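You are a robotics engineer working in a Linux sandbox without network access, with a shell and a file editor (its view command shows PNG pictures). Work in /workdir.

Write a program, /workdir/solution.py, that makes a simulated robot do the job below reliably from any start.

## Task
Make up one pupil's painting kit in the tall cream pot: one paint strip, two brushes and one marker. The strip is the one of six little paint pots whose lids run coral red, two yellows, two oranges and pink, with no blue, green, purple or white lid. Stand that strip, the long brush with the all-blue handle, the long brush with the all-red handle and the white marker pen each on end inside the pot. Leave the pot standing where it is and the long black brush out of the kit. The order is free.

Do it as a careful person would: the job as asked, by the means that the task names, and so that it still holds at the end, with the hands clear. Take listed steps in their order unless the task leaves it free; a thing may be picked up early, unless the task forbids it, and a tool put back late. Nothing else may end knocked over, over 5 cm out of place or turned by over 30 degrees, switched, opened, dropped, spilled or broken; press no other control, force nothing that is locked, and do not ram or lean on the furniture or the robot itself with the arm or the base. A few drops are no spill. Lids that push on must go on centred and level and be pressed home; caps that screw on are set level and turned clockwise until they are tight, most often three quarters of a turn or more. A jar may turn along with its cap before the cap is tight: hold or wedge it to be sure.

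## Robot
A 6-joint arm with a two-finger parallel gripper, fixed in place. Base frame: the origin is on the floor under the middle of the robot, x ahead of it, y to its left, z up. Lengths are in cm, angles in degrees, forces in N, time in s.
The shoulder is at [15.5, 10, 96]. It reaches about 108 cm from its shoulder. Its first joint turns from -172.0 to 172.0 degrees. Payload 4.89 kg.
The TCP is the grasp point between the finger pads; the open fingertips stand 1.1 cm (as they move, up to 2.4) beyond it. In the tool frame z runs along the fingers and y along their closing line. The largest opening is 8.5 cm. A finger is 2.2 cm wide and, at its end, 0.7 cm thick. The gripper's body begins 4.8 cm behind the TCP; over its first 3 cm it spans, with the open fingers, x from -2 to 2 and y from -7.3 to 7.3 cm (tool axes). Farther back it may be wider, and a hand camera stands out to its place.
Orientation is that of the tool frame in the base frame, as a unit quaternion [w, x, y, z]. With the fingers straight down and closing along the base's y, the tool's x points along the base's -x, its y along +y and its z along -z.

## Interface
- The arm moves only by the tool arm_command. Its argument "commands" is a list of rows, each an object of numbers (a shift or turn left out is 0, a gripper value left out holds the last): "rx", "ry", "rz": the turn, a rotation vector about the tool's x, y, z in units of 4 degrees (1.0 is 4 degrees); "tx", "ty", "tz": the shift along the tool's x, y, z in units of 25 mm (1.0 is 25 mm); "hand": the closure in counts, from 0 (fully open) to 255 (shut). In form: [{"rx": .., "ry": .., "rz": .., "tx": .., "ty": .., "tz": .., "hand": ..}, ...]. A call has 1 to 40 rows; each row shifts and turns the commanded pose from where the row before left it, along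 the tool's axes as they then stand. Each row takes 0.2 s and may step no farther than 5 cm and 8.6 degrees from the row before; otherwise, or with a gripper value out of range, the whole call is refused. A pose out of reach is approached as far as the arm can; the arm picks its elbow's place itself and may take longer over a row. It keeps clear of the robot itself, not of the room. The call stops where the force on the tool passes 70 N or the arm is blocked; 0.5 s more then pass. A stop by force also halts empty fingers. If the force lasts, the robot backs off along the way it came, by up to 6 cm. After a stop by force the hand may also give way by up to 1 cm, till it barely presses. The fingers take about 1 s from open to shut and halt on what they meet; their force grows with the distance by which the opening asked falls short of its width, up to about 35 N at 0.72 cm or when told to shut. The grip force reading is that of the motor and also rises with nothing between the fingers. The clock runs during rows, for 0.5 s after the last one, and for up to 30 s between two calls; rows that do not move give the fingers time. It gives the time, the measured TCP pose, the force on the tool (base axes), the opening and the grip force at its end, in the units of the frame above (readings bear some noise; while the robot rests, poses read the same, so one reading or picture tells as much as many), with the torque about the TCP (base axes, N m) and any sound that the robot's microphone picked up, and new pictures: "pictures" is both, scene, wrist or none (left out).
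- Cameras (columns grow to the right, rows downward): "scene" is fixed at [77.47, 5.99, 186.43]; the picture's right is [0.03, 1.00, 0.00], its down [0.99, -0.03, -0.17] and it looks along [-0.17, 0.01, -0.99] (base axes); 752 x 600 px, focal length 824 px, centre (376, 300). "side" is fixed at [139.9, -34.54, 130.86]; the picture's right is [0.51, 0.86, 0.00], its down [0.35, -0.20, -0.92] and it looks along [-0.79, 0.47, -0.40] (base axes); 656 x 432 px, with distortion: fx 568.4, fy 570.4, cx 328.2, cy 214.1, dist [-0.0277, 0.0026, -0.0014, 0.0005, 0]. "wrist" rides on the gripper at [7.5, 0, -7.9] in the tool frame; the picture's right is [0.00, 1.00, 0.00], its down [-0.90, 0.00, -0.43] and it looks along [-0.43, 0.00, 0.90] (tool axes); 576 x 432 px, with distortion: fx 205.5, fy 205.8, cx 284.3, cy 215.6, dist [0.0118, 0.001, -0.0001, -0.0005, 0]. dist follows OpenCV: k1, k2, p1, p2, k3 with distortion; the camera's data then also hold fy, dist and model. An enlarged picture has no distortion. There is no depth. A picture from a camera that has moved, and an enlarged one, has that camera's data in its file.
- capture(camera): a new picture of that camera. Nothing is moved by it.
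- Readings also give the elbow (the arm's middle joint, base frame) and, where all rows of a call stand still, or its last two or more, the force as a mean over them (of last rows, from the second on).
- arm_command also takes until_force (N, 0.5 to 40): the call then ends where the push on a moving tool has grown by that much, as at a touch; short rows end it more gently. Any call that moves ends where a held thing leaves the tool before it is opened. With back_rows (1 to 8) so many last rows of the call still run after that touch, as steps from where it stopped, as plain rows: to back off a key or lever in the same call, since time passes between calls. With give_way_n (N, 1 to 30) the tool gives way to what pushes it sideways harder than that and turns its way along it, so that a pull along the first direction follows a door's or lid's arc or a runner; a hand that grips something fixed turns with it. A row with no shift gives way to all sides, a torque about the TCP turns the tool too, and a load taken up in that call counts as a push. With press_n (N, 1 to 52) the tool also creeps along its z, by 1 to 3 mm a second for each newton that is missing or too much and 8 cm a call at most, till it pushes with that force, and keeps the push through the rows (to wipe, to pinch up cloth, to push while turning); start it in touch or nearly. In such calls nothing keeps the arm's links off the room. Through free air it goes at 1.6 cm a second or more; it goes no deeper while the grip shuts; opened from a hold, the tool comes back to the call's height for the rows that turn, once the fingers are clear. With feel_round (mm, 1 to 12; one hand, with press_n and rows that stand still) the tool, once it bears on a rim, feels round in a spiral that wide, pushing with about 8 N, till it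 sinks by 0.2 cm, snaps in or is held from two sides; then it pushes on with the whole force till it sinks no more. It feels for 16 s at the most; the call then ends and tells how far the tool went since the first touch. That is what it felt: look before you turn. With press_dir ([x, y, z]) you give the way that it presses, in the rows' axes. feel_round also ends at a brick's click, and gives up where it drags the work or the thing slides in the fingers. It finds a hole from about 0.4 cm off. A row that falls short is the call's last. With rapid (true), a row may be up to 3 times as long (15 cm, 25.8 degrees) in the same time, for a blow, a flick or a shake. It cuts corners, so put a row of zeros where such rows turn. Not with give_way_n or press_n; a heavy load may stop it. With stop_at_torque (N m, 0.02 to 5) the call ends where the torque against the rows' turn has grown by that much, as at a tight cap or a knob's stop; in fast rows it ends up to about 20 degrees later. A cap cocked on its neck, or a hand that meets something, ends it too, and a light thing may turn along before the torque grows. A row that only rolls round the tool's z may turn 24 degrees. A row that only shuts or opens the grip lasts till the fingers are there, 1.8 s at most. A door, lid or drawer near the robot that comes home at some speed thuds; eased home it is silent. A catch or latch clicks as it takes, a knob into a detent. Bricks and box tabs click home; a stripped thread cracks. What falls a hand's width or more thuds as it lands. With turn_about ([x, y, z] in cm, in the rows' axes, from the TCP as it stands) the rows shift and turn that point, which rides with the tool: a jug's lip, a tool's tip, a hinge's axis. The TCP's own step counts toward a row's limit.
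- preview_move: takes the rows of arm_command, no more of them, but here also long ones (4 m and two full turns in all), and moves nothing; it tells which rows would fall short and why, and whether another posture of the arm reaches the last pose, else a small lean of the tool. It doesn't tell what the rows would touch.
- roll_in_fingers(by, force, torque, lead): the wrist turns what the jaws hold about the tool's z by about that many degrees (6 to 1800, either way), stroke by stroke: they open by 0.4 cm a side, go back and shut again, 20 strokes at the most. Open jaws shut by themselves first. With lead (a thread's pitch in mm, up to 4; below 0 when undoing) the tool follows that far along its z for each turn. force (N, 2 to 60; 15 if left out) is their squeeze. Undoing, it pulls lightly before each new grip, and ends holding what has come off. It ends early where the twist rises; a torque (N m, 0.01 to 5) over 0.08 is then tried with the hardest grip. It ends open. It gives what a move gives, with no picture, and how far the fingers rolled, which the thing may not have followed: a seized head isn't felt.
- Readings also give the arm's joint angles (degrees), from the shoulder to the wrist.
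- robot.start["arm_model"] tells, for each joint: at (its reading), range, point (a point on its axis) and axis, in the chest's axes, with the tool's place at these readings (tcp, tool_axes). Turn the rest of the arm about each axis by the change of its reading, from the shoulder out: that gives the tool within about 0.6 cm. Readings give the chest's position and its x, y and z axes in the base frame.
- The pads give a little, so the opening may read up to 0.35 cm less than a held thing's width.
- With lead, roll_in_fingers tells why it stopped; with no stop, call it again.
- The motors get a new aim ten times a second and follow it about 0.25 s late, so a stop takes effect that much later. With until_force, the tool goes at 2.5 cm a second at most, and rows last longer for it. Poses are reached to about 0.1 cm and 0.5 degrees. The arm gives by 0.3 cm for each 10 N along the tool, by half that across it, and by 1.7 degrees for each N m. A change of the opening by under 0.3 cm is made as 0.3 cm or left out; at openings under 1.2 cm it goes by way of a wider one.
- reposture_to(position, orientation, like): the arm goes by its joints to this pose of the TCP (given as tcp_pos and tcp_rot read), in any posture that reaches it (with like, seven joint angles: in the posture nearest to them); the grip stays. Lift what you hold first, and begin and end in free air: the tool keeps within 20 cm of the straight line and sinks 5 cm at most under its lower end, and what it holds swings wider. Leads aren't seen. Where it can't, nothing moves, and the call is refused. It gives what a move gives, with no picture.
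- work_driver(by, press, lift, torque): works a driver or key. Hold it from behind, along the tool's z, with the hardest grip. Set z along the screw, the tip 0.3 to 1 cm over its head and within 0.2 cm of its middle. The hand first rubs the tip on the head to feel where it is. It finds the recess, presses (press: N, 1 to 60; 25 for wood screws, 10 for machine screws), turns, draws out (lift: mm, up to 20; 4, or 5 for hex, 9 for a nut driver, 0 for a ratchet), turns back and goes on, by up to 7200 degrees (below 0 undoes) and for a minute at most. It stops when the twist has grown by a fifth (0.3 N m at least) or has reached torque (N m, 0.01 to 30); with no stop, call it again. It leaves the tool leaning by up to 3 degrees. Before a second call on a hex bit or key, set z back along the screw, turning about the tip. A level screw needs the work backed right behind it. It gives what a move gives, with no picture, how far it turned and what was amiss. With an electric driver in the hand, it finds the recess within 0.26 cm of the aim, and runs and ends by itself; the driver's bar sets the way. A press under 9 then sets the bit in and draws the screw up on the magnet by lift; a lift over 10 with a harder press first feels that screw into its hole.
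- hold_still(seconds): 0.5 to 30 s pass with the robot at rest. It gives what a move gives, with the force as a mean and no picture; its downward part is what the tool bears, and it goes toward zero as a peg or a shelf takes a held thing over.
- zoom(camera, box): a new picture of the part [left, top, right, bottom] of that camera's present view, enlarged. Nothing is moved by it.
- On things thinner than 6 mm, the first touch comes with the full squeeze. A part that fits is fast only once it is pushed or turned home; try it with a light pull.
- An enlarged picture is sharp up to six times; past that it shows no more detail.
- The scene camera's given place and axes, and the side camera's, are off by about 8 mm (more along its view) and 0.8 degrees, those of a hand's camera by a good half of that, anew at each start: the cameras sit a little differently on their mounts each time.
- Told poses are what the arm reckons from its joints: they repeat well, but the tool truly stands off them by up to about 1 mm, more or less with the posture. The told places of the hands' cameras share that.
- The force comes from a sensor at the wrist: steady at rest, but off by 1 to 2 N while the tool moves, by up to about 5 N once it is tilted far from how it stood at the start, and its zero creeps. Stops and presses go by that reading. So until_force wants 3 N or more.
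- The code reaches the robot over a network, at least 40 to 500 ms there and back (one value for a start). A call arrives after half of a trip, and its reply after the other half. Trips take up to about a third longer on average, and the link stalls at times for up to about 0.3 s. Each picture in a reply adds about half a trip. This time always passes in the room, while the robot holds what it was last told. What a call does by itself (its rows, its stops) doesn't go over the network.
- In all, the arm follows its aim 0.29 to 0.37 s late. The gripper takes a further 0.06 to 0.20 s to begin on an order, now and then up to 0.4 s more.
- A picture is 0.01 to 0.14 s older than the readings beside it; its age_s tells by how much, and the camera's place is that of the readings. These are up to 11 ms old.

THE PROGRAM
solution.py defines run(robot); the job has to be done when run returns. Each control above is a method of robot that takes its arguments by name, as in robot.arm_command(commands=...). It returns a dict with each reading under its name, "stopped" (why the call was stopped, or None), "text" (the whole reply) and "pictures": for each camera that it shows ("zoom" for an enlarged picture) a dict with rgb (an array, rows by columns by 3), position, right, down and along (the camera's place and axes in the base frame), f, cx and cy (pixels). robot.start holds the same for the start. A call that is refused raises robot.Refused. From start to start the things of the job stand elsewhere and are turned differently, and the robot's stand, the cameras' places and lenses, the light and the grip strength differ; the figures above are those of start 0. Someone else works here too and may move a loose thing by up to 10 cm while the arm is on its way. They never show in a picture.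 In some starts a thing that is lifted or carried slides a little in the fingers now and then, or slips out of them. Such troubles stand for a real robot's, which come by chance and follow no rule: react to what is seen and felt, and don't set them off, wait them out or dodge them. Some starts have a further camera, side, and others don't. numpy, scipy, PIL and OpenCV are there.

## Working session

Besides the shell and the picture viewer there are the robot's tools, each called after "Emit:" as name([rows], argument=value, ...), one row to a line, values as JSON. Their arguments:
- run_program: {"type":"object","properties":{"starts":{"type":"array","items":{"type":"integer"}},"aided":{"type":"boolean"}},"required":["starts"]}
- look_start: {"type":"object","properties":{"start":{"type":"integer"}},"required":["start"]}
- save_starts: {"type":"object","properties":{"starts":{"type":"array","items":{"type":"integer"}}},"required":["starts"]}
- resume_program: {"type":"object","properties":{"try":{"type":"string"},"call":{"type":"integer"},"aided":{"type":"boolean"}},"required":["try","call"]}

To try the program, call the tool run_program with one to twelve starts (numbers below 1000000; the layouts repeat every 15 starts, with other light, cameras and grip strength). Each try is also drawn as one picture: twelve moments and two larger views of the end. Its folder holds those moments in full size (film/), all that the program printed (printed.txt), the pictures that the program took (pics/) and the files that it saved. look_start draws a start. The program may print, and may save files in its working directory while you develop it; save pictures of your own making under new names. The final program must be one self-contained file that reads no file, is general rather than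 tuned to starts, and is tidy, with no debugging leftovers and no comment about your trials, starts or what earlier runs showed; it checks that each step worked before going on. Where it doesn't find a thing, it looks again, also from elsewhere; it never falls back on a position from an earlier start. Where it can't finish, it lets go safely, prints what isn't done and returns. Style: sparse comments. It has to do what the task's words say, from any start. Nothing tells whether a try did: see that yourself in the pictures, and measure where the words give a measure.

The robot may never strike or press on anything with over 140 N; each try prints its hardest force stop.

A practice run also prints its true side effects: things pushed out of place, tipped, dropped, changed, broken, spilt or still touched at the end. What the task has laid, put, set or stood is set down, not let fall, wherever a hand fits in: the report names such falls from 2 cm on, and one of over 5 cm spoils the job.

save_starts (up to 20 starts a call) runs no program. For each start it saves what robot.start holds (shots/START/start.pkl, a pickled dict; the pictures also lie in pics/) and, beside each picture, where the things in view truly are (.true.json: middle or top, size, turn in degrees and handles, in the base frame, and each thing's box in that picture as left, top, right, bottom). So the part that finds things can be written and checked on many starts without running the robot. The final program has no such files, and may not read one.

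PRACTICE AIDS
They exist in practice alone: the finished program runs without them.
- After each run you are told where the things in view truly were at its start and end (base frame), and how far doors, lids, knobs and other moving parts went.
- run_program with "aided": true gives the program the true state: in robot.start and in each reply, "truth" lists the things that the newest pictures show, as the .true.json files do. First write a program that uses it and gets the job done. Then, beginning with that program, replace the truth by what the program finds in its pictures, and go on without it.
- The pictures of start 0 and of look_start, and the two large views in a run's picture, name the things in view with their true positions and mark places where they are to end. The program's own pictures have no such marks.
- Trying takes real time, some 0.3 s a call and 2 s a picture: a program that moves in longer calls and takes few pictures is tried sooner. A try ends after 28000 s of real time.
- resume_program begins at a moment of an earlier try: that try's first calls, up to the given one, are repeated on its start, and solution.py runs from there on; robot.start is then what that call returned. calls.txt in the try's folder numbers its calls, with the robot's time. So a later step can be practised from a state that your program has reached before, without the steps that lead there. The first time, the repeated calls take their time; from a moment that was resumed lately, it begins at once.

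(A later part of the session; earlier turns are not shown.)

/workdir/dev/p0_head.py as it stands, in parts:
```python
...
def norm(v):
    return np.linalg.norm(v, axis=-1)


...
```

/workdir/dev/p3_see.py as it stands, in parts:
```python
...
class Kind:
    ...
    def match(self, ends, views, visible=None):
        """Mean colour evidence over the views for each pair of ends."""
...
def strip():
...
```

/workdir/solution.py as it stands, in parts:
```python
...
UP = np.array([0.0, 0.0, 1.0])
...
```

```bash
cd /workdir; cat > dev/lg.sh <<'E'
# usage: lg.sh run pattern
grep -E "$2" /workdir/runs/$1/log.txt | sed -E 's/stopped in row ([0-9]+): the force on the tool changed by as much *a?/touch r\1/; s/ +/ /g' | cut -c1-${3:-170}
E
sh dev/lg.sh 007_start2 'in hand|stop|width|held|place|grip|^[a-z]' | head -75
```

```text
[22 59s] grip Grip(foot=-1, hold=12.0, tilt=0, camera=-1) q [-31. 58. 57. 116. 90. 1.] clear [9.5 3.5] 0s
[23 59s] width 2.83 [77.91, -31.65, 113.57] [-34. 35. 0. 48. 93. 88. -12.]
[30 85s] stop: touch r9 [83.19, -29.9, 77.32] [-0.1, -0.3, 1.0] 2.83
[32 89s] width 1.43 [83.21, -29.91, 77.43] [-30. 58. 0. 57. 115. 90. 1.]
[34 91s] in hand [-4.83 0.13 1.68] est [-4.98 0. 1.84] w 1.43 z [86.9, 88.4]
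[34 93s] place cost 0.73 foot [ 0. -0.3] axis [ 0.09 -0.13 0.99] toolz [-0.49 0.86 0.12] q [-20. 66. 53. 20. 50. -5.] clear [1.09 2.02] free 9.00 z 87.19
[36 93s] in hand [-4.76 0.05 1.7 ] est [-4.98 0. 1.84] w 1.49 z [98.8, 111.1]
[38 101s] held white marker mid [ 56.22 7.93 101.58] az -54 el 62 low 95.4 sc 0.40 | err [-1.18 1.63 -3.42] yaw 121.0 tilt 122 z [98.8, 111.1] gap 4.11
[38 101s] place cost 0.50 foot [-0.3 0. ] axis [-0.16 -0.03 0.99] toolz [-0.71 0.7 0.06] q [-16. 63. 50. 20. 62. -12.] clear [4.57 3.5 ] free 9.00 z 90.96
[40 101s] in hand [-4.83 -0.04 1.75] est [-8.7 -0.1 1.27] w 1.49 z [96.1, 110.3]
[43 106s] stop: touch r31[61.82, 9.13, 96.55] [-0.7, 1.1, -0.1] 1.43
[44 106s] in hand [-4.73 0.01 1.69] est [-8.7 -0.1 1.27] w 1.43 z [84.9, 99.0]
[46 116s] in hand [-4.82 0.04 1.74] est [-8.7 -0.1 1.27] w 1.43 z [96.0, 110.2]
[46 120s] place cost 0.47 foot [0.3 0. ] axis [ 0.16 -0.03 0.99] toolz [-0.22 0.95 0.22] q [-23. 61. 62. 13. 38. -10.] clear [4.59 3.5 ] free 9.00 z 90.62
[48 120s] in hand [-4.87 -0.03 1.74] est [-8.7 -0.1 1.27] w 1.43 z [103.3, 114.8]
[50 123s] held white marker mid [ 71.6 10.51 105.86] az -73 el 57 low 100.0 sc 0.41 | err [-0.7 1.91 -3.14] yaw 111.0 tilt 124 z [103.3, 114.8] gap 0.94
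[50 123s] place cost 0.64 foot [ 0.9 -0.3] axis [-0.12 -0.16 0.98] toolz [-0.52 0.82 0.23] q [-21. 67. 50. 11. 54. -17.] clear [4.42 3.26] free 9.00 z 90.38
[52 123s] in hand [-4.8 0.07 1.66] est [-8.55 0.1 1.12] w 1.43 z [96.0, 109.8]
[56 128s] in hand [-4.78 0.07 1.72] est [-8.55 0.1 1.12] w 1.43 z [81.2, 95.0]
[58 139s] in hand [-4.75 0.01 1.73] est [-8.55 0.1 1.12] w 1.43 z [77.1, 91.0]
[60 146s] in hand [-4.81 0.05 1.76] est [-8.55 0.1 1.12] w 1.43 z [95.9, 109.7]
[60 152s] place cost 0.50 foot [0.3 0. ] axis [ 0.16 -0.03 0.99] toolz [-0.22 0.95 0.23] q [-23. 63. 60. 11. 38. -6.] clear [4.4 3.23] free 9.00 z 90.35
[62 152s] in hand [-4.8 -0.09 1.62] est [-8.55 0.1 1.12] w 1.43 z [103.4, 114.3]
[64 154s] held white marker mid [ 71.66 10.9 104.56] az -67 el 54 low 98.9 sc 0.42 | err [-0.84 2.2 -4.34] yaw 117.0 tilt 133 z [103.4, 114.3] gap 1.4
[64 154s] place cost 0.67 foot [0.3 0. ] axis [ 0.16 -0.03 0.99] toolz [-0.22 0.95 0.2 ] q [-23. 60. 62. 13. 37. -2.] clear [5.32 3.5 ] free 9.00 z 91.59
[66 154s] in hand [-4.79 0.03 1.64] est [-9.53 0.57 0.34] w 1.43 z [97.2, 111.1]
[70 160s] in hand [-4.79 0.02 1.68] est [-9.53 0.57 0.34] w 1.43 z [82.4, 96.3]
[72 170s] in hand [-4.79 -0.06 1.64] est [-9.53 0.57 0.34] w 1.43 z [78.5, 92.5]
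[74 177s] in hand [-4.79 0.04 1.58] est [-9.53 0.57 0.34] w 1.4 z [97.2, 111.1]
[74 183s] place cost 0.54 foot [0. 0.3] axis [-0.03 0.16 0.99] toolz [-0.26 0.97 -0.02] q [-21. 47. 78. 37. 36. 7.] clear [5.65 3.5 ] free 9.00 z 92.00
[76 183s] in hand [-4.82 -0.06 1.63] est [-9.53 0.57 0.34] w 1.4 z [104.9, 115.9]
[78 185s] held white marker mid [ 69.34 10.67 105.07] az -72 el 55 low 99.3 sc 0.44 | err [-0.76 2.47 -5.33] yaw 111.0 tilt 133 z [104.9, 115.9] gap 1.18
[78 185s] place cost 0.68 foot [0. 0.3] axis [-0.03 0.16 0.99] toolz [-0.71 0.71 0.02] q [-13. 62. 47. 19. 57. 7.] clear [6.42 3.5 ] free 9.00 z 92.85
[80 185s] in hand [-4.81 0.01 1.51] est [-10.44 0.38 -0.18] w 1.4 z [97.9, 112.0]
[83 191s] stop: touch r36[64.42, 14.59, 96.74] [-1.0, 1.3, -0.5] 1.4
[84 191s] in hand [-4.81 0.01 1.58] est [-10.44 0.38 -0.18] w 1.4 z [85.0, 99.1]
[86 201s] in hand [-4.75 0.02 1.6 ] est [-10.44 0.38 -0.18] w 1.4 z [97.8, 111.9]
[86 205s] place cost 0.58 foot [-1.2 -0.9] axis [ 0.22 -0.06 0.97] toolz [-0.2 0.95 0.26] q [-24. 61. 62. 8. 38. -5.] clear [5.94 3.5 ] free 9.00 z 92.27
[88 205s] in hand [-4.83 0. 1.54] est [-10.44 0.38 -0.18] w 1.4 z [105.3, 115.9]
[90 209s] held white marker mid [ 71.84 10.46 105.25] az -66 el 54 low 99.6 sc 0.46 | err [-1.06 2.66 -5.35] yaw 119.0 tilt 131 z [105.3, 115.9] gap 1.17
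[90 209s] place cost 0.75 foot [-1.2 -0.9] axis [ 0.22 -0.06 0.97] toolz [-0.2 0.94 0.27] q [-24. 62. 61. 7. 38. -2.] clear [5.96 3.5 ] free 9.00 z 92.37
[92 209s] in hand [-4.77 -0.02 1.59] est [-10.55 1.04 -0.21] w 1.4 z [98.2, 111.7]
[96 214s] in hand [-4.77 -0.04 1.64] est [-10.55 1.04 -0.21] w 1.4 z [83.5, 97.0]
[98 225s] in hand [-4.77 0.06 1.66] est [-10.55 1.04 -0.21] w 1.4 z [79.9, 93.3]
[100 231s] in hand [-4.81 0.04 1.57] est [-10.55 1.04 -0.21] w 1.4 z [98.2, 111.7]
[100 237s] place cost 0.56 foot [-0.9 1.5] axis [ 0.25 -0.06 0.97] toolz [-0.19 0.94 0.28] q [-22. 63. 60. 5. 36. -3.] clear [5.67 3.5 ] free 9.00 z 92.23
[102 237s] in hand [-4.8 0.01 1.57] est [-10.55 1.04 -0.21] w 1.4 z [105.6, 115.8]
[104 239s] held white marker mid [ 72.94 12.61 105.78] az -61 el 53 low 100.2 sc 0.45 | err [-1.16 2.61 -4.92] yaw 123.0 tilt 128 z [105.6, 115.8] gap 0.78
[104 239s] place cost 0.78 foot [-0.9 1.5] axis [ 0.25 -0.06 0.97] toolz [-0.19 0.94 0.28] q [-22. 63. 60. 5. 36. -1.] clear [5.17 3.5 ] free 9.00 z 91.78
[106 239s] in hand [-4.77 -0.02 1.61] est [-10.11 1.36 0.07] w 1.4 z [97.8, 111.0]
[110 244s] in hand [-4.78 -0. 1.64] est [-10.11 1.36 0.07] w 1.4 z [83.4, 96.6]
[112 255s] in hand [-4.78 -0.03 1.6 ] est [-10.11 1.36 0.07] w 1.4 z [79.6, 92.8]
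[114 262s] in hand [-4.79 0.03 1.6 ] est [-10.11 1.36 0.07] w 1.4 z [97.8, 111.0]
[114 267s] place cost 0.70 foot [1.2 1.5] axis [-0.27 -0.06 0.96] toolz [-0.3 0.94 0.15] q [-23. 52. 76. 25. 41. -17.] clear [5.65 3.5 ] free 9.00 z 92.00
[116 267s] in hand [-4.98 0.02 1.43] est [-10.11 1.36 0.07] w 1.4 z [101.7, 115.1]
[118 271s] held white marker mid [ 47.48 10.92 103.55] az -66 el 70 low 97.0 sc 0.30 | err [-0.52 1.92 -4.85] yaw 91.0 tilt 115 z [101.7, 115.0] gap 4.62
[118 271s] place cost 0.63 foot [1.2 1.5] axis [-0.27 -0.06 0.96] toolz [-0.49 0.87 -0.02] q [-21. 50. 73. 34. 50. -24.] clear [5.18 3.5 ] free 9.00 z 91.77
[120 271s] in hand [-4.97 0.01 1.36] est [-10.19 -0.56 1.35] w 1.4 z [96.9, 110.3]
[122 276s] place cost 0.48 foot [0. 1.2] axis [-0.19 -0.09 0.98] toolz [-0.51 0.86 0.05] q [-21. 52. 70. 29. 51. -24.] clear [5.59 3.5 ] free 9.00 z 92.01
[124 276s] in hand [-5.02 -0.11 1.38] est [-10.19 -0.56 1.35] w 1.4 z [105.4, 115.5]
[126 281s] held white marker mid [ 50.42 11.41 106.6 ] az -71 el 52 low 101.1 sc 0.43 | err [-1.08 2.71 -3.8 ] yaw 102.0 tilt 140 z [105.4, 115.5] gap 1.75
[126 281s] place cost 0.61 foot [0. 1.2] axis [-0.19 -0.09 0.98] toolz [-0.72 0.69 0.1 ] q [-16. 62. 54. 19. 62. -25.] clear [4.87 3.5 ] free 9.00 z 91.64
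[128 281s] in hand [-4.93 0.04 1.35] est [-9.63 -1.11 0.61] w 1.4 z [97.1, 110.7]
[131 286s] stop: touch r34[60.49, 9.75, 95.98] [-0.8, 1.1, 0.0] 1.4
[132 286s] in hand [-4.92 0.05 1.4 ] est [-9.63 -1.11 0.61] w 1.4 z [84.8, 98.4]
[134 296s] in hand [-5.12 0.1 1.34] est [-9.63 -1.11 0.61] w 1.4 z [96.9, 110.6]
white marker: it did not get down to the pot's floor
[136 300s] in hand [-5.1 0.12 1.15] est [-9.63 -1.11 0.61] w 1.4 z [87.2, 89.2]
[138 305s] in hand [-5.11 0.09 1.26] est [-9.63 -1.11 0.61] w 1.4 z [75.4, 77.3]
[139 312s] width 2.75 [83.28, -29.81, 77.54] [-30. 58. 0. 57. 115. 90. 1.]
[157 354s] grip Grip(foot=-1, hold=12.0, tilt=0, camera=-1) q [-30. 59. 56. 115. 90. 1.] clear [7.38 2.88] 0s
[158 354s] width 2.75 [78.34, -31.74, 113.48] [-34. 36. 0. 47. 92. 88. -12.]
[165 382s] stop: touch r9 [83.7, -29.99, 77.33] [0.2, 0.0, 1.1] 2.75
[167 386s] width 1.43 [83.7, -30.0, 77.44] [-30. 59. 0. 55. 114. 90. 1.]
[169 388s] in hand [-4.66 0.09 1.72] est [-4.96 0. 1.86] w 1.43 z [86.7, 88.6]
```

```bash
cd /workdir; for s in 1 3 4 5 6; do echo == $s; python3 - $s <<'E'
import re,sys,numpy as np
last=None
for l in open(f'runs/007_start{sys.argv[1]}/log.txt'):
    l=re.sub(r'stopped in row (\d+): the force on the tool changed by as much *a?',r'touch r\1',re.sub(' +',' ',l.strip())); l=l.replace('[ ','[')
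    if 'in hand' in l:
        m=re.search(r'in hand \[(.*?)\]',l); v=np.array(m.group(1).split(),float) if m else None
        if v is None or last is None or np.linalg.norm(v-last)>0.3: print(l[:120]); last=v
    elif ' grip ' in l: print(l[:75]); last=None
    elif ' held ' in l: print(re.sub(r'mid.*sc','sc',l.split(' yaw')[0]),l[l.index('gap'):])
    elif l[0]!='[' or 'ound' in l: print(l[:130])
E
done
```

```text
== 1
[20 54s] grip Grip(foot=1, hold=12.0, tilt=25, camera=1) q [-39. 50. 82. 14
[32 87s] in hand [4.03 0.09 3.98] est [4.17 -0. 4.11] w 1.48 z [86.9, 88.5]
[36 97s] held white marker sc 0.40 | err [0.16 0.02 0.02] gap 0.37
[65 167s] grip Grip(foot=-1, hold=13.9, tilt=25, camera=1) q [-23. 42. 89. 
[77 203s] in hand [4.69 -0.16 4.24] est [4.79 0. 4.26] w 2.56 z [87.0, 88.7]
[79 205s] in hand [4.52 -0.18 4.61] est [4.79 0. 4.26] w 2.56 z [96.6, 113.0]
[81 212s] held paint strip sc 0.43 | err [0.15 -0.22 -0.15] gap 1.0
[93 235s] held paint strip sc 0.43 | err [0.18 -0.03 -0.22] gap 0.47
[122 311s] grip Grip(foot=1, hold=15.0, tilt=8, camera=1) q [12. 49. 78. 13
[134 353s] in hand [4.66 0.11 2.75] est [4.27 0. 2.83] w 0.96 z [86.7, 88.2]
[138 364s] held blue brush sc 0.48 | err [0.13 0.1 0.32] gap 0.13
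[166 452s] grip Grip(foot=1, hold=16.0, tilt=15, camera=1) q [13. 46. 86. 1
[178 487s] in hand [5.6 0.06 3.63] est [5.11 0. 3.76] w 0.88 z [86.8, 88.1]
[182 496s] held red brush sc 0.64 | err [0.09 -0.12 0.29] gap 0.18
the kit stands in the pot
== 3
[20 43s] grip Grip(foot=-1, hold=12.0, tilt=25, camera=1) q [-35. 44. 91. 1
[32 81s] in hand [4.02 0.03 4. ] est [4.03 0. 4.12] w 1.47 z [87.0, 88.5]
[38 101s] held white marker sc 0.31 | err [0.19 0.12 0.63] gap 0.74
[68 164s] grip Grip(foot=-1, hold=13.9, tilt=25, camera=1) q [-14. 44. 84. 
[80 193s] in hand [4.82 -0.16 4.21] est [4.83 -0. 4.3 ] w 2.56 z [86.9, 88.6]
[84 202s] held paint strip sc 0.44 | err [-0.02 0.82 -0.13] gap 0.97
[94 215s] in hand [4.99 -0.08 3.82] est [5.08 -0.1 4.82] w 2.52 z [101.6, 113.8]
[98 226s] held paint strip sc 0.46 | err [-0.14 0.8 0.1 ] gap 0.46
[129 295s] grip Grip(foot=1, hold=15.0, tilt=8, camera=1) q [10. 46. 84. 13
[141 330s] in hand [4.76 -0.05 2.88] est [4.2 0. 3.02] w 0.88 z [86.5, 88.0]
[147 344s] held blue brush sc 0.61 | err [0.05 -0.11 0.28] gap 0.45
[176 420s] grip Grip(foot=1, hold=13.8, tilt=0, camera=1) q [11. 59. 56. 11
[188 447s] in hand [4.68 0.02 1.9 ] est [3.47 0. 2.19] w 0.97 z [86.8, 88.1]
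[194 461s] held red brush sc 0.57 | err [-0.06 0.2 -0.07] gap 1.31
[214 515s] held red brush sc 0.64 | err [-0.02 0.04 -0.09] gap 0.31
[238 560s] held red brush sc 0.64 | err [-0.02 0.04 -0.08] gap 0.01
[262 605s] held red brush sc 0.65 | err [-0.02 0.03 -0.08] gap 0.01
the kit stands in the pot
== 4
[20 46s] grip Grip(foot=1, hold=12.0, tilt=25, camera=1) q [-79. 50. 85. 15
[32 74s] in hand [3.98 0.09 4.13] est [4.03 0. 4.26] w 1.44 z [86.7, 88.6]
[34 76s] in hand [4.07 -0.06 4.46] est [4.03 0. 4.26] w 1.44 z [96.5, 110.6]
[36 82s] held white marker sc 0.27 | err [0.26 -0.45 0.61] gap 0.81
[65 142s] grip Grip(foot=-1, hold=13.9, tilt=25, camera=1) q [-34. 24. 150.
[77 175s] in hand [4.6 -0.11 4.27] est [4.79 0. 4.34] w 2.56 z [86.9, 88.6]
[81 183s] held paint strip sc 0.45 | err [0.13 -0.01 -0.1 ] gap 0.28
[110 248s] grip Grip(foot=1, hold=13.8, tilt=15, camera=1) q [-29. 41. 98. 
[122 284s] in hand [2.9 -0.03 3.08] est [2.77 0. 3.11] w 1.01 z [86.7, 88.1]
[126 291s] held blue brush sc 0.59 | err [0.07 -0.08 0.4 ] gap 0.43
[154 365s] grip Grip(foot=1, hold=13.8, tilt=8, camera=1) q [-9. 72. 27. 92
[166 396s] in hand [4.58 0.03 2.77] est [3.26 0. 2.65] w 0.97 z [86.8, 88.2]
[170 403s] held red brush sc 0.52 | err [0.28 -0.21 0.42] gap 0.9
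the kit stands in the pot
== 5
[22 55s] grip Grip(foot=1, hold=12.0, tilt=25, camera=1) q [-42. 49. 89. 16
[34 88s] in hand [3.82 0.02 3.92] est [4. 0. 4.28] w 1.48 z [86.9, 88.4]
[38 97s] held white marker sc 0.54 | err [0.03 0.51 0.79] gap 2.25
[50 115s] held white marker sc 0.31 | err [-1.03 0.03 -1.05] gap 1.58
[62 132s] held white marker sc 0.25 | err [-0.35 0.86 -1.12] gap 2.3
[91 188s] grip Grip(foot=1, hold=13.9, tilt=25, camera=1) q [-21. 51. 70. 1
== 6
[20 49s] grip Grip(foot=-1, hold=12.0, tilt=25, camera=1) q [-19. 60. 62. 1
[32 83s] in hand [4.2 -0.02 4.02] est [4.08 0. 4.13] w 1.48 z [86.9, 88.4]
[36 91s] held white marker sc 0.35 | err [0.28 0.07 -0.26] gap 0.36
[67 157s] grip Grip(foot=1, hold=13.9, tilt=25, camera=1) q [-16. 45. 81. 1
[79 189s] in hand [4.83 0.09 4.32] est [4.79 0. 4.36] w 2.56 z [86.9, 88.6]
[83 198s] held paint strip sc 0.45 | err [0.49 -0.11 -0.11] gap 0.61
[112 263s] grip Grip(foot=1, hold=15.0, tilt=15, camera=1) q [3. 43. 92. 14
[124 300s] in hand [4.5 -0.01 3.49] est [4.01 0. 3.49] w 0.91 z [86.6, 88.2]
[130 317s] held blue brush sc 0.68 | err [0.22 -0.05 -0.07] gap 0.78
[142 344s] in hand [4.32 -0.05 3.77] est [4.66 -0.08 3.69] w 0.68 z [92.6, 113.7]
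[146 351s] held blue brush sc 0.44 | err [0.06 0.21 0.2 ] gap 0.69
[152 364s] in hand [4.16 -0.21 4.38] est [4.1 0. 3.75] w 0.61 z [82.8, 103.5]Traceback (most recent call last):
  File "<stdin>", line 9, in <module>
ValueError: substring not found
Traceback (most recent call last):
  File "<stdin>", line 9, in <module>
ValueError: substring not found
```

```bash
cd /workdir; cat > dev/lg.py <<'E'
import re,sys
run,a,b=sys.argv[1],int(sys.argv[2]),int(sys.argv[3]); pat=sys.argv[4] if len(sys.argv)>4 else '.'; n=0
for l in open(f'/workdir/runs/{run}/log.txt'):
    m=re.match(r'\[(\d+) ',l); n=int(m.group(1)) if m else n
    if a<=n<=b and re.search(pat,l):
        l=re.sub(r'stopped in row (\d+): the force on the tool changed by as much *a?',r'touch r\1',re.sub(' +',' ',l.strip())).replace('[ ','[').replace(' ]',']')
        print(l[:int(sys.argv[5]) if len(sys.argv)>5 else 150])
E
python3 dev/lg.py 007_start5 36 75 'hand|stop|place|width|^[a-z]'; echo; python3 dev/lg.py 007_start5 90 215 'hand|stop|width|^[a-z]|lying wrist paint|grip|stand' 130; echo;  python3 dev/lg.py 007_start6 120 200 'hand|stop|width|^[a-z]|lying wrist blue|grip|stand' 130; echo; python3 dev/lg.py 007_start3 190 290 'hand|stop|width|^[a-z]|pot|place|stand' 130
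```

```text
[36 91s] in hand [3.75 -0.01 3.92] est [4. 0. 4.28] w 1.48 z [96.8, 110.9]
[38 97s] place cost 3.84 foot [0. -0.3] axis [0.09 -0.13 0.99] toolz [0.44 -0.78 -0.45] q [8. 44. 108. 188. 146. 45.] clear [0.34 0.93] free 9.00 z 86
[40 97s] in hand [3.77 0.02 3.93] est [3.39 0.21 3.08] w 1.48 z [91.4, 105.5]
[43 102s] stop: touch r19[71.38, 1.1, 97.18] [-0.4, 1.2, -1.0] 1.48
[44 102s] in hand [3.81 0.03 3.96] est [3.39 0.21 3.08] w 1.48 z [85.0, 99.1]
[46 108s] in hand [3.81 0.04 3.94] est [3.39 0.21 3.08] w 1.48 z [91.5, 105.6]
[46 110s] place cost 4.00 foot [0.3 0.] axis [0.13 0.09 0.99] toolz [0.78 0.44 -0.45] q [-27. 41. 125. 213. 42. -37.] clear [0.34 0.93] free 9.00 z 86
[48 110s] in hand [3.79 0. 3.99] est [3.39 0.21 3.08] w 1.48 z [97.6, 110.5]
[50 115s] place cost 0.61 foot [0.3 0.9] axis [0.16 -0.06 0.99] toolz [0.86 0.28 -0.42] q [-24. 41. 125. 225. 53. -20.] clear [1.14 2.12] free 9.00 z 
[52 115s] in hand [3.86 0.05 3.92] est [4.74 0.62 3.06] w 1.48 z [92.6, 106.7]
[55 119s] stop: touch r23[72.4, 1.54, 97.1] [1.7, 1.3, 1.2] 1.48
[56 119s] in hand [3.79 0.01 3.96] est [4.74 0.62 3.06] w 1.48 z [85.0, 99.0]
[58 126s] in hand [3.8 -0.02 3.91] est [4.74 0.62 3.06] w 1.48 z [92.7, 106.7]
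[58 129s] place cost 0.66 foot [-0.9 0.3] axis [0.12 0.16 0.98] toolz [0.78 0.41 -0.47] q [-25. 38. 127. 213. 45. -42.] clear [0.8 2.06] free 9.00 z 8
[60 129s] in hand [3.78 -0.03 3.86] est [4.74 0.62 3.06] w 1.44 z [97.2, 111.2]
[62 132s] place cost 0.47 foot [0. 0.3] axis [-0.03 0.16 0.99] toolz [0.8 0.38 -0.47] q [-25. 36. 129. 215. 47. -45.] clear [1.34 2.89] free 9.00 z 88
[64 132s] in hand [3.8 0.05 3.91] est [4.66 1. 4.33] w 1.44 z [93.4, 107.4]
[68 136s] in hand [3.77 -0.02 3.9] est [4.66 1. 4.33] w 1.44 z [78.8, 92.8]
[69 146s] stop: touch r25[68.61, 3.21, 87.65] [1.6, 1.1, 1.3] 1.44
[70 146s] in hand [3.78 -0.07 3.9] est [4.66 1. 4.33] w 1.44 z [75.6, 89.6]
[72 152s] in hand [3.8 -0.05 3.9] est [4.66 1. 4.33] w 1.44 z [75.7, 89.7]
[73 154s] width 2.76 [68.6, 3.25, 87.79] [-26. 37. 0. 129. 216. 47. -45.]

[91 188s] lying wrist paint strip mid [68.46 -23.84 75.65] az 34 el 0 low 75.6 sc 0.76 | err [0.16 -0.14 -0.15] yaw 35.0 tilt 0 z 
[91 188s] grip Grip(foot=1, hold=13.9, tilt=25, camera=1) q [-21. 51. 70. 107. 110. -52.] clear [9.5 3.21] 0s
[92 188s] width 4.16 [70.61, -27.55, 111.14] [-34. 34. 0. 48. 74. 92. -13.]
[99 210s] stop: touch r9 [73.46, -20.38, 77.48] [-0.7, 0.1, 0.7] 4.12
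[101 213s] width 2.56 [73.47, -20.36, 77.7] [-21. 51. 0. 71. 107. 111. -53.]
[102 214s] stop: stopped in row 6: the held thing left the tool; the commande [73.53, -20.4, 87.9] [-0.7, 0.2, 0.4] 0.0
[103 214s] in hand [-0.23 -0.82 13.25] est [4.76 0. 4.48] w 0.0 z [75.0, 76.6]
paint strip: it slipped out of the fingers
[113 230s] stand white marker mid [69.75 4.62 82.77] az 125 el 77 low 76.0 sc 0.37 | err [-0.15 0.72 0.37] yaw 118.0 tilt 88 z [75
[113 230s] stand paint strip mid [70.35 3.94 83.76] az 18 el 74 low 75.9 sc 0.01 | err [0.75 28.14 7.96] yaw 26.0 tilt 0 z [75.0, 
[120 249s] lying wrist paint strip mid [69.76 -24.25 75.8] az 26 el 0 low 75.8 sc 0.80 | err [0.16 -0.05 0.] yaw 26.0 tilt 0 z [75
[120 249s] grip Grip(foot=1, hold=13.9, tilt=25, camera=1) q [-22. 55. 62. 100. 108. -45.] clear [9.5 3.21] 0s
[121 249s] width 4.12 [71.42, -27.7, 111.27] [-33. 34. 0. 48. 75. 91. -12.]
[128 270s] stop: touch r10[75.21, -21.62, 77.47] [-0.7, -0.1, 0.7] 4.12
[130 274s] width 2.56 [75.23, -21.58, 77.63] [-22. 55. 0. 62. 100. 108. -46.]
[131 275s] stop: stopped in row 5: the held thing left the tool; the commande [75.16, -21.56, 85.89] [-1.1, -0.1, 0.1] 0.0
[132 275s] in hand [1.11 0.22 11.63] est [4.85 0. 4.34] w 0.0 z [75.0, 76.6]
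paint strip: it slipped out of the fingers
[143 292s] stand white marker mid [69.74 4.66 82.8] az 125 el 77 low 76.0 sc 0.37 | err [-0.16 0.76 0.4] yaw 118.0 tilt 88 z [75.6
[143 292s] stand paint strip mid [70.41 4.02 83.76] az 16 el 74 low 75.9 sc 0.01 | err [0.61 28.02 7.96] yaw 26.0 tilt 0 z [75.0, 
[150 314s] lying wrist paint strip mid [69.98 -24.07 75.71] az 26 el 1 low 75.6 sc 0.80 | err [0.18 -0.07 -0.09] yaw 26.0 tilt 0 z
[150 314s] grip Grip(foot=1, hold=13.9, tilt=25, camera=1) q [-22. 55. 62. 100. 108. -45.] clear [9.5 3.21] 0s
[151 314s] width 4.12 [71.55, -27.5, 111.19] [-33. 34. 0. 48. 75. 92. -12.]
[158 337s] stop: touch r9 [75.51, -21.41, 77.51] [-1.3, 0.3, 0.5] 4.12
[160 340s] width 2.56 [75.38, -21.43, 77.67] [-22. 55. 0. 63. 100. 108. -46.]
[162 341s] in hand [4.81 0.25 4.28] est [4.74 0. 4.36] w 2.56 z [87.0, 88.7]
[164 343s] in hand [4.65 0.19 4.55] est [4.74 0. 4.36] w 2.56 z [100.0, 111.6]
[166 353s] in hand [4.61 0.25 4.52] est [4.74 0. 4.36] w 2.56 z [102.2, 114.0]
[170 355s] in hand [4.65 0.15 4.52] est [4.6 0.14 4.93] w 2.56 z [97.9, 109.7]
[172 366s] in hand [4.65 0.21 4.52] est [4.6 0.14 4.93] w 2.56 z [92.7, 109.0]
[176 368s] in hand [4.62 0.15 4.52] est [4.6 0.14 4.93] w 2.56 z [77.7, 94.0]
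[177 378s] stop: touch r17[69.7, -1.09, 90.04] [0.2, 0.9, 2.1] 2.56
[178 378s] in hand [4.67 0.18 4.55] est [4.6 0.14 4.93] w 2.56 z [75.6, 92.0]
[180 383s] in hand [4.61 0.17 4.49] est [4.6 0.14 4.93] w 2.56 z [75.8, 92.1]
[181 384s] width 3.96 [69.7, -1.07, 90.17] [-31. 38. 0. 85. 78. 40. -144.]
[192 402s] stand white marker mid [69.98 4.77 82.85] az 141 el 78 low 76.0 sc 0.24 | err [-0.32 0.77 0.45] yaw 128.0 tilt 80 z [75
[192 402s] stand paint strip mid [68.65 2.66 83.42] az 116 el 71 low 75.7 sc 0.11 | err [0.05 -0.44 0.02] yaw 116.0 tilt 77 z [75.
[199 425s] grip Grip(foot=1, hold=15.0, tilt=8, camera=1) q [7. 48. 79. 133. 84. 136.] clear [1.6 2.73] 1s
[200 425s] width 2.36 [78.25, 23.76, 112.59] [8. 35. 0. 48. 87. 89. -12.]
[207 456s] stop: touch r9 [78.55, 23.9, 77.52] [0.5, 0.2, 1.1] 2.36
[209 459s] width 0.96 [78.46, 23.92, 77.64] [6. 48. 0. 80. 133. 84. 136.]
[211 461s] in hand [4.8 -0. 2.82] est [4.27 0. 3.01] w 0.96 z [86.8, 88.0]
[213 463s] in hand [4.68 -0.01 2.8] est [4.27 0. 3.01] w 0.96 z [92.1, 110.6]
[215 472s] in hand [4.7 -0.01 2.93] est [4.27 0. 3.01] w 0.92 z [99.8, 116.1]

[120 294s] stop: touch r8 [75.13, 21.83, 77.53] [0.0, 0.2, 0.3] 2.32
[122 298s] width 0.91 [75.01, 21.78, 77.58] [3. 43. 0. 93. 146. 78. 130.]
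[124 300s] in hand [4.5 -0.01 3.49] est [4.01 0. 3.49] w 0.91 z [86.6, 88.2]
[126 302s] in hand [4.51 -0.15 3.61] est [4.01 0. 3.49] w 0.87 z [108.2, 113.2]
[128 312s] in hand [4.43 -0.03 3.68] est [4.01 0. 3.49] w 0.87 z [108.9, 112.9]
[132 317s] in hand [4.43 -0.03 3.68] est [4.66 -0.08 3.69] w 0.87 z [108.9, 112.9]
[134 322s] in hand [4.49 0.04 3.66] est [4.66 -0.08 3.69] w 0.87 z [110.2, 112.9]
[138 327s] in hand [4.5 -0.15 3.7] est [4.66 -0.08 3.69] w 0.87 z [99.2, 102.6]
[139 338s] stop: touch r25[68.3, 6.9, 95.44] [-2.4, -0.6, 1.8] 0.72
[140 338s] in hand [4.47 -0.15 3.42] est [4.66 -0.08 3.69] w 0.72 z [80.8, 100.3]
[142 344s] in hand [4.32 -0.05 3.77] est [4.66 -0.08 3.69] w 0.68 z [92.6, 113.7]
[144 348s] in hand [4.34 -0.16 3.75] est [4.66 -0.08 3.69] w 0.68 z [98.9, 117.7]
[148 351s] in hand [4.27 -0.01 3.78] est [4.1 0. 3.75] w 0.68 z [91.6, 112.5]
[151 364s] stop: touch r26[68.8, 10.61, 98.06] [-3.1, 0.0, 3.6] 0.61
[152 364s] in hand [4.16 -0.21 4.38] est [4.1 0. 3.75] w 0.61 z [82.8, 103.5]
[154 372s] in hand [4.13 -0.1 4.36] est [4.1 0. 3.75] w 0.61 z [91.7, 112.5]
[155 375s] stop: stopped in row 19: the held thing left the tool; the command [71.02, -8.29, 132.31] [-4.3, -1.0, 3.3] 0.0
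[156 375s] in hand [59.4 2.01 6.22] est [4.1 0. 3.75] w 0.0 z [74.6, 76.1]
blue brush: it slipped out of the fingers
[166 401s] stand white marker mid [71.15 2.59 83.48] az 22 el 86 low 76.5 sc 0.37 | err [0.55 -0.21 0.88] yaw -3.0 tilt 90 z [75.6
[166 401s] stand paint strip mid [69.78 4.33 83.57] az -122 el 70 low 75.9 sc 0.11 | err [0.18 0.13 0.07] yaw -125.0 tilt 96 z [75
[166 401s] stand blue brush mid [70.36 8.15 87.14] az 81 el 76 low 76.9 sc 0.07 | err [-13.54 29.35 11.74] yaw -49.0 tilt 60 z [74
[175 448s] lying wrist blue brush mid [84.16 -21.4 75.31] az -48 el 1 low 75.2 sc 0.61 | err [0.26 -0.2 -0.09] yaw -49.0 tilt 60 z
[175 448s] grip Grip(foot=1, hold=15.0, tilt=8, camera=1) q [-27. 67. 38. 98. 87. 21.] clear [0.55 3.17] 1s
[176 448s] width 2.39 [78.61, -22.79, 112.69] [-28. 35. 0. 47. 86. 89. -12.]
[183 470s] stop: touch r8 [87.5, -25.06, 77.44] [-0.3, 0.6, -0.3] 2.39
[185 474s] width 0.8 [87.35, -25.0, 77.48] [-27. 67. 0. 38. 98. 87. 21.]
[187 476s] in hand [4.72 -0.01 2.81] est [4.2 0. 2.84] w 0.8 z [86.6, 88.0]
[189 478s] in hand [4.83 0.03 3.15] est [4.2 0. 2.84] w 0.8 z [95.5, 116.4]
[193 483s] in hand [4.9 -0.01 3.19] est [4.76 0.1 3.25] w 0.8 z [92.5, 113.6]
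[197 489s] in hand [4.92 -0. 3.15] est [4.76 0.1 3.25] w 0.8 z [77.4, 98.5]
[198 500s] stop: touch r16[66.15, 7.38, 91.52] [-3.4, -0.7, 4.0] 0.8
[199 500s] in hand [4.94 0.04 3.16] est [4.76 0.1 3.25] w 0.8 z [75.6, 96.7]

[190 449s] in hand [4.69 -0. 1.95] est [3.47 0. 2.19] w 0.97 z [117.5, 129.8]
[192 459s] in hand [4.67 -0.02 1.99] est [3.47 0. 2.19] w 0.97 z [118.0, 120.2]
[194 461s] place cost 2.74 foot [1.5 1.8] axis [0.03 -0.09 0.99] toolz [-0.26 -0.96 -0.11] q [14. 65. 42. 29. 150. 166.] clear [1.
[196 461s] in hand [4.68 -0.03 1.98] est [4.56 -0.12 1.83] w 0.97 z [118.0, 120.3]
[198 464s] in hand [4.69 0.02 2.02] est [4.56 -0.12 1.83] w 0.97 z [129.8, 138.0]
[200 471s] pot [69.96 6.58] 0.75 err [-0.04 0.08] [0.3, 1.21]
[202 471s] in hand [4.72 0.05 1.97] est [4.56 -0.12 1.83] w 0.97 z [115.5, 129.9]
[204 480s] in hand [4.73 0.04 1.93] est [4.56 -0.12 1.83] w 0.97 z [103.5, 108.8]
[205 489s] stop: touch r38[70.47, 6.82, 96.13] [3.8, 1.1, -2.0] 0.97
[206 489s] in hand [4.66 -0.04 1.88] est [4.56 -0.12 1.83] w 0.97 z [81.7, 101.3]
[208 497s] in hand [4.74 -0.08 1.96] est [4.56 -0.12 1.83] w 0.97 z [92.3, 113.0]
[208 501s] place cost 3.13 foot [1.2 2.1] axis [0.09 -0.27 0.96] toolz [-0.29 -0.92 -0.26] q [11. 59. 50. 49. 148. 145.] clear [1.
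[210 501s] in hand [4.67 -0. 1.91] est [4.56 -0.12 1.83] w 0.97 z [105.5, 117.3]
[212 510s] in hand [4.64 0.04 1.93] est [4.56 -0.12 1.83] w 0.97 z [103.5, 113.2]
[214 515s] place cost 3.68 foot [1.2 2.1] axis [0.09 -0.27 0.96] toolz [-0.29 -0.92 -0.25] q [11. 59. 49. 46. 148. 147.] clear [1.
[216 515s] in hand [4.64 0.04 1.93] est [4.66 -0.06 1.9] w 0.97 z [103.5, 113.2]
[218 519s] in hand [4.64 0.04 1.93] est [4.66 -0.06 1.9] w 0.97 z [103.5, 113.2]
[220 520s] pot [70.44 6.48] 0.4 err [-0.06 0.08] [0.0, 0.8]
[222 520s] in hand [4.64 0.04 1.93] est [4.66 -0.06 1.9] w 0.97 z [103.5, 113.2]
[224 522s] in hand [4.64 0.04 1.93] est [4.66 -0.06 1.9] w 0.97 z [103.5, 113.2]
[226 524s] in hand [4.64 0.04 1.93] est [4.66 -0.06 1.9] w 0.97 z [103.5, 113.2]
[228 532s] in hand [4.64 0.04 1.93] est [4.66 -0.06 1.9] w 0.97 z [103.5, 113.2]
[230 541s] in hand [4.64 0.04 1.93] est [4.66 -0.06 1.9] w 0.97 z [103.5, 113.2]
[232 550s] in hand [4.64 0.04 1.93] est [4.66 -0.06 1.9] w 0.97 z [103.5, 113.2]
[234 557s] in hand [4.64 0.04 1.93] est [4.66 -0.06 1.9] w 0.97 z [103.5, 113.2]
[234 558s] place cost 4.10 foot [2.1 0.9] axis [0. -0.13 0.99] toolz [-0.26 -0.96 -0.13] q [13. 63. 45. 33. 151. 165.] clear [1.48
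[236 558s] in hand [4.64 0.04 1.93] est [4.66 -0.06 1.9] w 0.97 z [103.5, 113.2]
[238 560s] place cost 4.11 foot [2.1 0.9] axis [0. -0.13 0.99] toolz [-0.26 -0.96 -0.13] q [13. 63. 45. 33. 151. 165.] clear [1.47
[240 560s] in hand [4.64 0.04 1.93] est [4.65 -0.05 1.91] w 0.97 z [103.5, 113.2]
[242 564s] in hand [4.64 0.04 1.93] est [4.65 -0.05 1.91] w 0.97 z [103.5, 113.2]
[244 565s] pot [70.44 6.48] 0.4 err [-0.06 0.08] [0.0, 0.8]
[246 565s] in hand [4.64 0.04 1.93] est [4.65 -0.05 1.91] w 0.97 z [103.6, 113.2]
[248 568s] in hand [4.64 0.04 1.93] est [4.65 -0.05 1.91] w 0.97 z [103.6, 113.2]
[250 569s] in hand [4.64 0.04 1.93] est [4.65 -0.05 1.91] w 0.97 z [103.6, 113.2]
[252 577s] in hand [4.64 0.04 1.93] est [4.65 -0.05 1.91] w 0.97 z [103.6, 113.2]
[254 586s] in hand [4.64 0.04 1.93] est [4.65 -0.05 1.91] w 0.92 z [103.6, 113.2]
[256 595s] in hand [4.64 0.04 1.93] est [4.65 -0.05 1.91] w 0.92 z [103.6, 113.2]
[258 602s] in hand [4.64 0.04 1.93] est [4.65 -0.05 1.91] w 0.92 z [103.6, 113.2]
[258 603s] place cost 6.75 foot [-0.3 0.3] axis [0.06 0.19 0.98] toolz [0.01 -0.98 0.18] q [18. 73. 38. -10. 160. -154.] clear [-0
[260 603s] in hand [4.64 0.04 1.93] est [4.65 -0.05 1.91] w 0.92 z [103.6, 113.2]
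[262 605s] place cost 6.76 foot [-0.3 0.3] axis [0.06 0.19 0.98] toolz [0.01 -0.98 0.18] q [18. 73. 38. -10. 160. -154.] clear [-0
[264 605s] in hand [4.64 0.04 1.93] est [4.65 -0.05 1.91] w 0.92 z [103.6, 113.2]
[266 608s] pot [70.44 6.48] 0.4 err [-0.06 0.08] [0.0, 0.8]
[268 608s] in hand [4.71 0.11 1.81] est [4.65 -0.05 1.91] w 0.84 z [80.5, 100.9]
[270 618s] in hand [4.71 0.03 1.81] est [4.65 -0.05 1.91] w 0.84 z [77.3, 97.9]
[271 621s] stop: touch r19[70.61, 11.47, 89.5] [4.7, 2.1, 0.3] 0.84
[272 621s] in hand [4.7 0.11 1.74] est [4.65 -0.05 1.91] w 0.84 z [74.9, 95.5]
[274 625s] in hand [4.71 0.08 1.75] est [4.65 -0.05 1.91] w 0.84 z [75.0, 95.6]
[275 626s] width 2.21 [70.63, 11.48, 89.62] [18. 74. 0. 37. -10. 160. -153.]
[287 652s] pot [67.18 4.92] 1.05 err [-0.02 0.02] [1.12, 1.05, 1.07, 0.92, 1.1]
[287 652s] stand white marker mid [67.77 7.43 82.93] az 114 el 86 low 75.9 sc 0.36 | err [0.77 0.33 0.33] yaw 47.0 tilt 89 z [75.6
[287 652s] stand paint strip mid [66.29 5.99 83.51] az 133 el 69 low 75.9 sc 0.04 | err [0.49 0.29 0.21] yaw -69.0 tilt 95 z [75.3
[287 652s] stand red brush mid [67.38 2.24 84.86] az -81 el 63 low 75.6 sc 0.05 | err [-4.12 -14.26 9.46] yaw 91.0 tilt 60 z [74.6
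[287 652s] stand blue brush mid [67.71 2.26 84.96] az -85 el 65 low 75.4 sc 0.48 | err [-0.09 -0.14 0.06] yaw -89.0 tilt 103 z [75
the kit stands in the pot
```

```bash
cd /workdir; cat > dev/x.sh <<'E'
cd /workdir; cat dev/p[0-9]_*.py > solution.py; cat >> solution.py
E
sh dev/x.sh <<'E'

np.set_printoptions(precision=2,suppress=True,linewidth=200)
def run(robot):
    s=robot.start; print(list(s)); 
    def show(o):
        t={t['name']:t for t in o.get('truth',[])}.get('warm paint strip')
        print(o['clock'],o['stopped'],o['tcp_pos'],o['width'],o['grasp_force'],o['ft_force'],o['torque'],t and (t['centre'],t['foot_top_z'],t['tilt']))
    w,x,y,z=s['tcp_rot']; R=Rotation.from_quat([x,y,z,w]).as_matrix(); d=R.T@UP
    for i in range(9):
        o=robot.arm_command(commands=[dict(zip(('tx','ty','tz'),(d*1.5/2.5).tolist()))],pictures='wrist'); show(o)
    print(o['text'][:1500])
E
sed -n 100,103p runs/007_start5/calls.txt; sed -n 212,222p runs/007_start3/calls.txt
```

```text
100 213.0 s arm_command
101 214.4 s arm_command
102 216.1 s arm_command
103 216.2 s zoom
212 515.0 s zoom
213 515.1 s zoom
214 515.2 s zoom
215 519.3 s arm_command
216 519.3 s zoom
217 520.3 s arm_command
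218 520.3 s zoom
219 520.4 s zoom
220 520.5 s zoom
221 522.5 s arm_command
222 522.5 s zoom
```

Emit:
resume_program(try="007_start5", call=101, aided=true)

```text
start 5: the program ran to its end; ended at 224 s after 9 calls; force stops 0; side effects: none; picture: runs/008_start5/film.png
truly, at the start (base frame, cm): warm paint strip middle [68.3, -23.7, 75.8], turned 35.0 degrees; brush pot middle [70.1, 2.6, 80.0], turned -47.0 degrees; blue round brush middle [81.7, 28.0, 75.5], turned -130.0 degrees; red round brush middle [78.6, 30.7, 75.5], turned -130.0 degrees; white marker pen middle [78.2, -43.4, 75.7], turned 147.0 degrees; coral paint lid middle [62.5, -27.8, 76.7], turned to -0.0 degrees (shut 0.0, open 150.0); lemon paint lid middle [64.9, -26.2, 76.7], turned to -0.0 degrees (shut 0.0, open 150.0); yellow paint lid middle [67.2, -24.6, 76.7], turned to -0.0 degrees (shut 0.0, open 150.0); amber paint lid middle [69.5, -23.0, 76.7], turned to -0.0 degrees (shut 0.0, open 150.0); orange paint lid middle [71.8, -21.4, 76.7], turned to -0.0 degrees (shut 0.0, open 150.0); pink paint lid middle [74.2, -19.8, 76.7], turned to -0.0 degrees (shut 0.0, open 150.0)
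truly, at the end (base frame, cm): warm paint strip middle [69.3, -24.3, 75.8], turned 33.0 degrees; brush pot middle [70.1, 2.6, 80.0], turned -47.0 degrees; blue round brush middle [81.7, 28.0, 75.5], turned -130.0 degrees; red round brush middle [78.6, 30.7, 75.5], turned -130.0 degrees; white marker pen middle [69.9, 3.9, 82.4], turned 118.0 degrees; orange paint lid middle [72.9, -22.0, 76.7], turned to -0.0 degrees (shut 0.0, open 150.0); pink paint lid middle [75.3, -20.5, 76.7], turned to -0.0 degrees (shut 0.0, open 150.0); amber paint lid middle [70.6, -23.6, 76.7], turned to -0.0 degrees (shut 0.0, open 150.0); yellow paint lid middle [68.2, -25.1, 76.7], turned to -0.0 degrees (shut 0.0, open 150.0); lemon paint lid middle [65.8, -26.7, 76.7], turned to -0.0 degrees (shut 0.0, open 150.0); coral paint lid middle [63.5, -28.2, 76.7], turned to -0.0 degrees (shut 0.0, open 150.0); green jar lid middle [96.2, -14.1, 80.6], turned 0.0 degrees; green paint jar middle [96.2, -14.1, 78.0], turned 0.0 degrees; yellow jar lid middle [104.1, -7.9, 80.6], turned 9.0 degrees; leaf canvas block middle [87.0, 7.8, 75.8], turned -47.0 degrees; yellow paint jar middle [104.1, -7.9, 78.0], turned 9.0 degrees
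truly, parts that move: coral paint lid turns from 0 (shut) to 150 (open) degrees: -0 at the start, -0 to -0 on the way, -0 at the end; lemon paint lid turns from 0 (shut) to 150 (open) degrees: -0 at the start, -0 to -0 on the way, -0 at the end; yellow paint lid turns from 0 (shut) to 150 (open) degrees: -0 at the start, -0 to -0 on the way, -0 at the end; amber paint lid turns from 0 (shut) to 150 (open) degrees: -0 at the start, -0 to -0 on the way, -0 at the end; orange paint lid turns from 0 (shut) to 150 (open) degrees: -0 at the start, -0 to -0 on the way, -0 at the end; pink paint lid turns from 0 (shut) to 150 (open) degrees: -0 at the start, -0 to -0 on the way, -0 at the end; ink pad lid turns from 0 (shut) to 175 (open) degrees: 175 at the start, 175 to 175 on the way, 175 at the end
['stopped', 'text', 'clock', 'tcp_pos', 'tcp_rot', 'ft_force', 'mean force', 'torque', 'width', 'grasp_force', 'joint angles', 'elbow', "joints allow a turn about the tool's z of", 'chest position', 'chest axes', 'truth', 'pictures', 'arm_model']
215.4 None [73.46, -20.36, 79.19] 2.56 21.0 [-0.8, 0.2, 0.0] [-0.03, -0.11, 0.05] ([68.3, -23.7, 77.3], [76.5, 78.1], 0)
216.5 None [73.45, -20.37, 80.63] 2.56 0.1 [-1.0, 0.1, 0.4] [-0.01, -0.13, 0.05] ([69.2, -24.0, 76.3], [75.2, 77.4], 4)
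217.3 stopped in row 1: the held thing left the tool; the commanded pose is now the measured one [73.44, -20.36, 81.01] 0.0 10.2 [-0.8, 0.0, 0.1] [0.0, -0.1, 0.05] ([69.3, -24.3, 75.8], [75.0, 76.6], 0)
218.4 None [73.44, -20.36, 82.51] 0.0 10.9 [-0.8, 0.4, 0.3] [-0.04, -0.1, 0.05] ([69.3, -24.3, 75.8], [75.0, 76.6], 0)
219.4 None [73.46, -20.36, 83.98] 0.0 10.7 [-0.7, 0.3, 0.0] [-0.05, -0.08, 0.06] ([69.3, -24.3, 75.8], [75.0, 76.6], 0)
220.5 None [73.44, -20.4, 85.54] 0.0 10.7 [-1.1, 0.0, -0.1] [-0.01, -0.13, 0.05] ([69.3, -24.3, 75.8], [75.0, 76.6], 0)
221.6 None [73.44, -20.39, 86.99] 0.0 11.0 [-1.0, 0.1, 0.5] [-0.02, -0.13, 0.05] ([69.3, -24.3, 75.8], [75.0, 76.6], 0)
222.6 None [73.42, -20.36, 88.54] 0.0 11.3 [-1.0, 0.0, 0.0] [-0.01, -0.12, 0.05] ([69.3, -24.3, 75.8], [75.0, 76.6], 0)
223.7 None [73.44, -20.36, 90.05] 0.0 11.6 [-1.1, 0.2, -0.4] [-0.05, -0.1, 0.07] ([69.3, -24.3, 75.8], [75.0, 76.6], 0)
clock: 223.7
tcp_pos: [73.44, -20.36, 90.05]
tcp_rot: [-0.209, -0.292, 0.931, -0.064]
ft_force: [-1.1, 0.2, -0.4]
torque: [-0.05, -0.1, 0.07]
width: 0.0
grasp_force: 11.6
joint angles: [-20.8, 43.5, 0.0, 64.8, 93.3, 110.6, -53.0]
elbow: [33.61, -9.69, 126.8]
joints allow a turn about the tool's z of: [220.0, -120.0]
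chest position: [0.03, -0.02, 96.0]
chest axes: [[1.0, 0.0, 0.0], [0.0, 1.0, 0.0], [0.0, 0.0, 1.0]]
```

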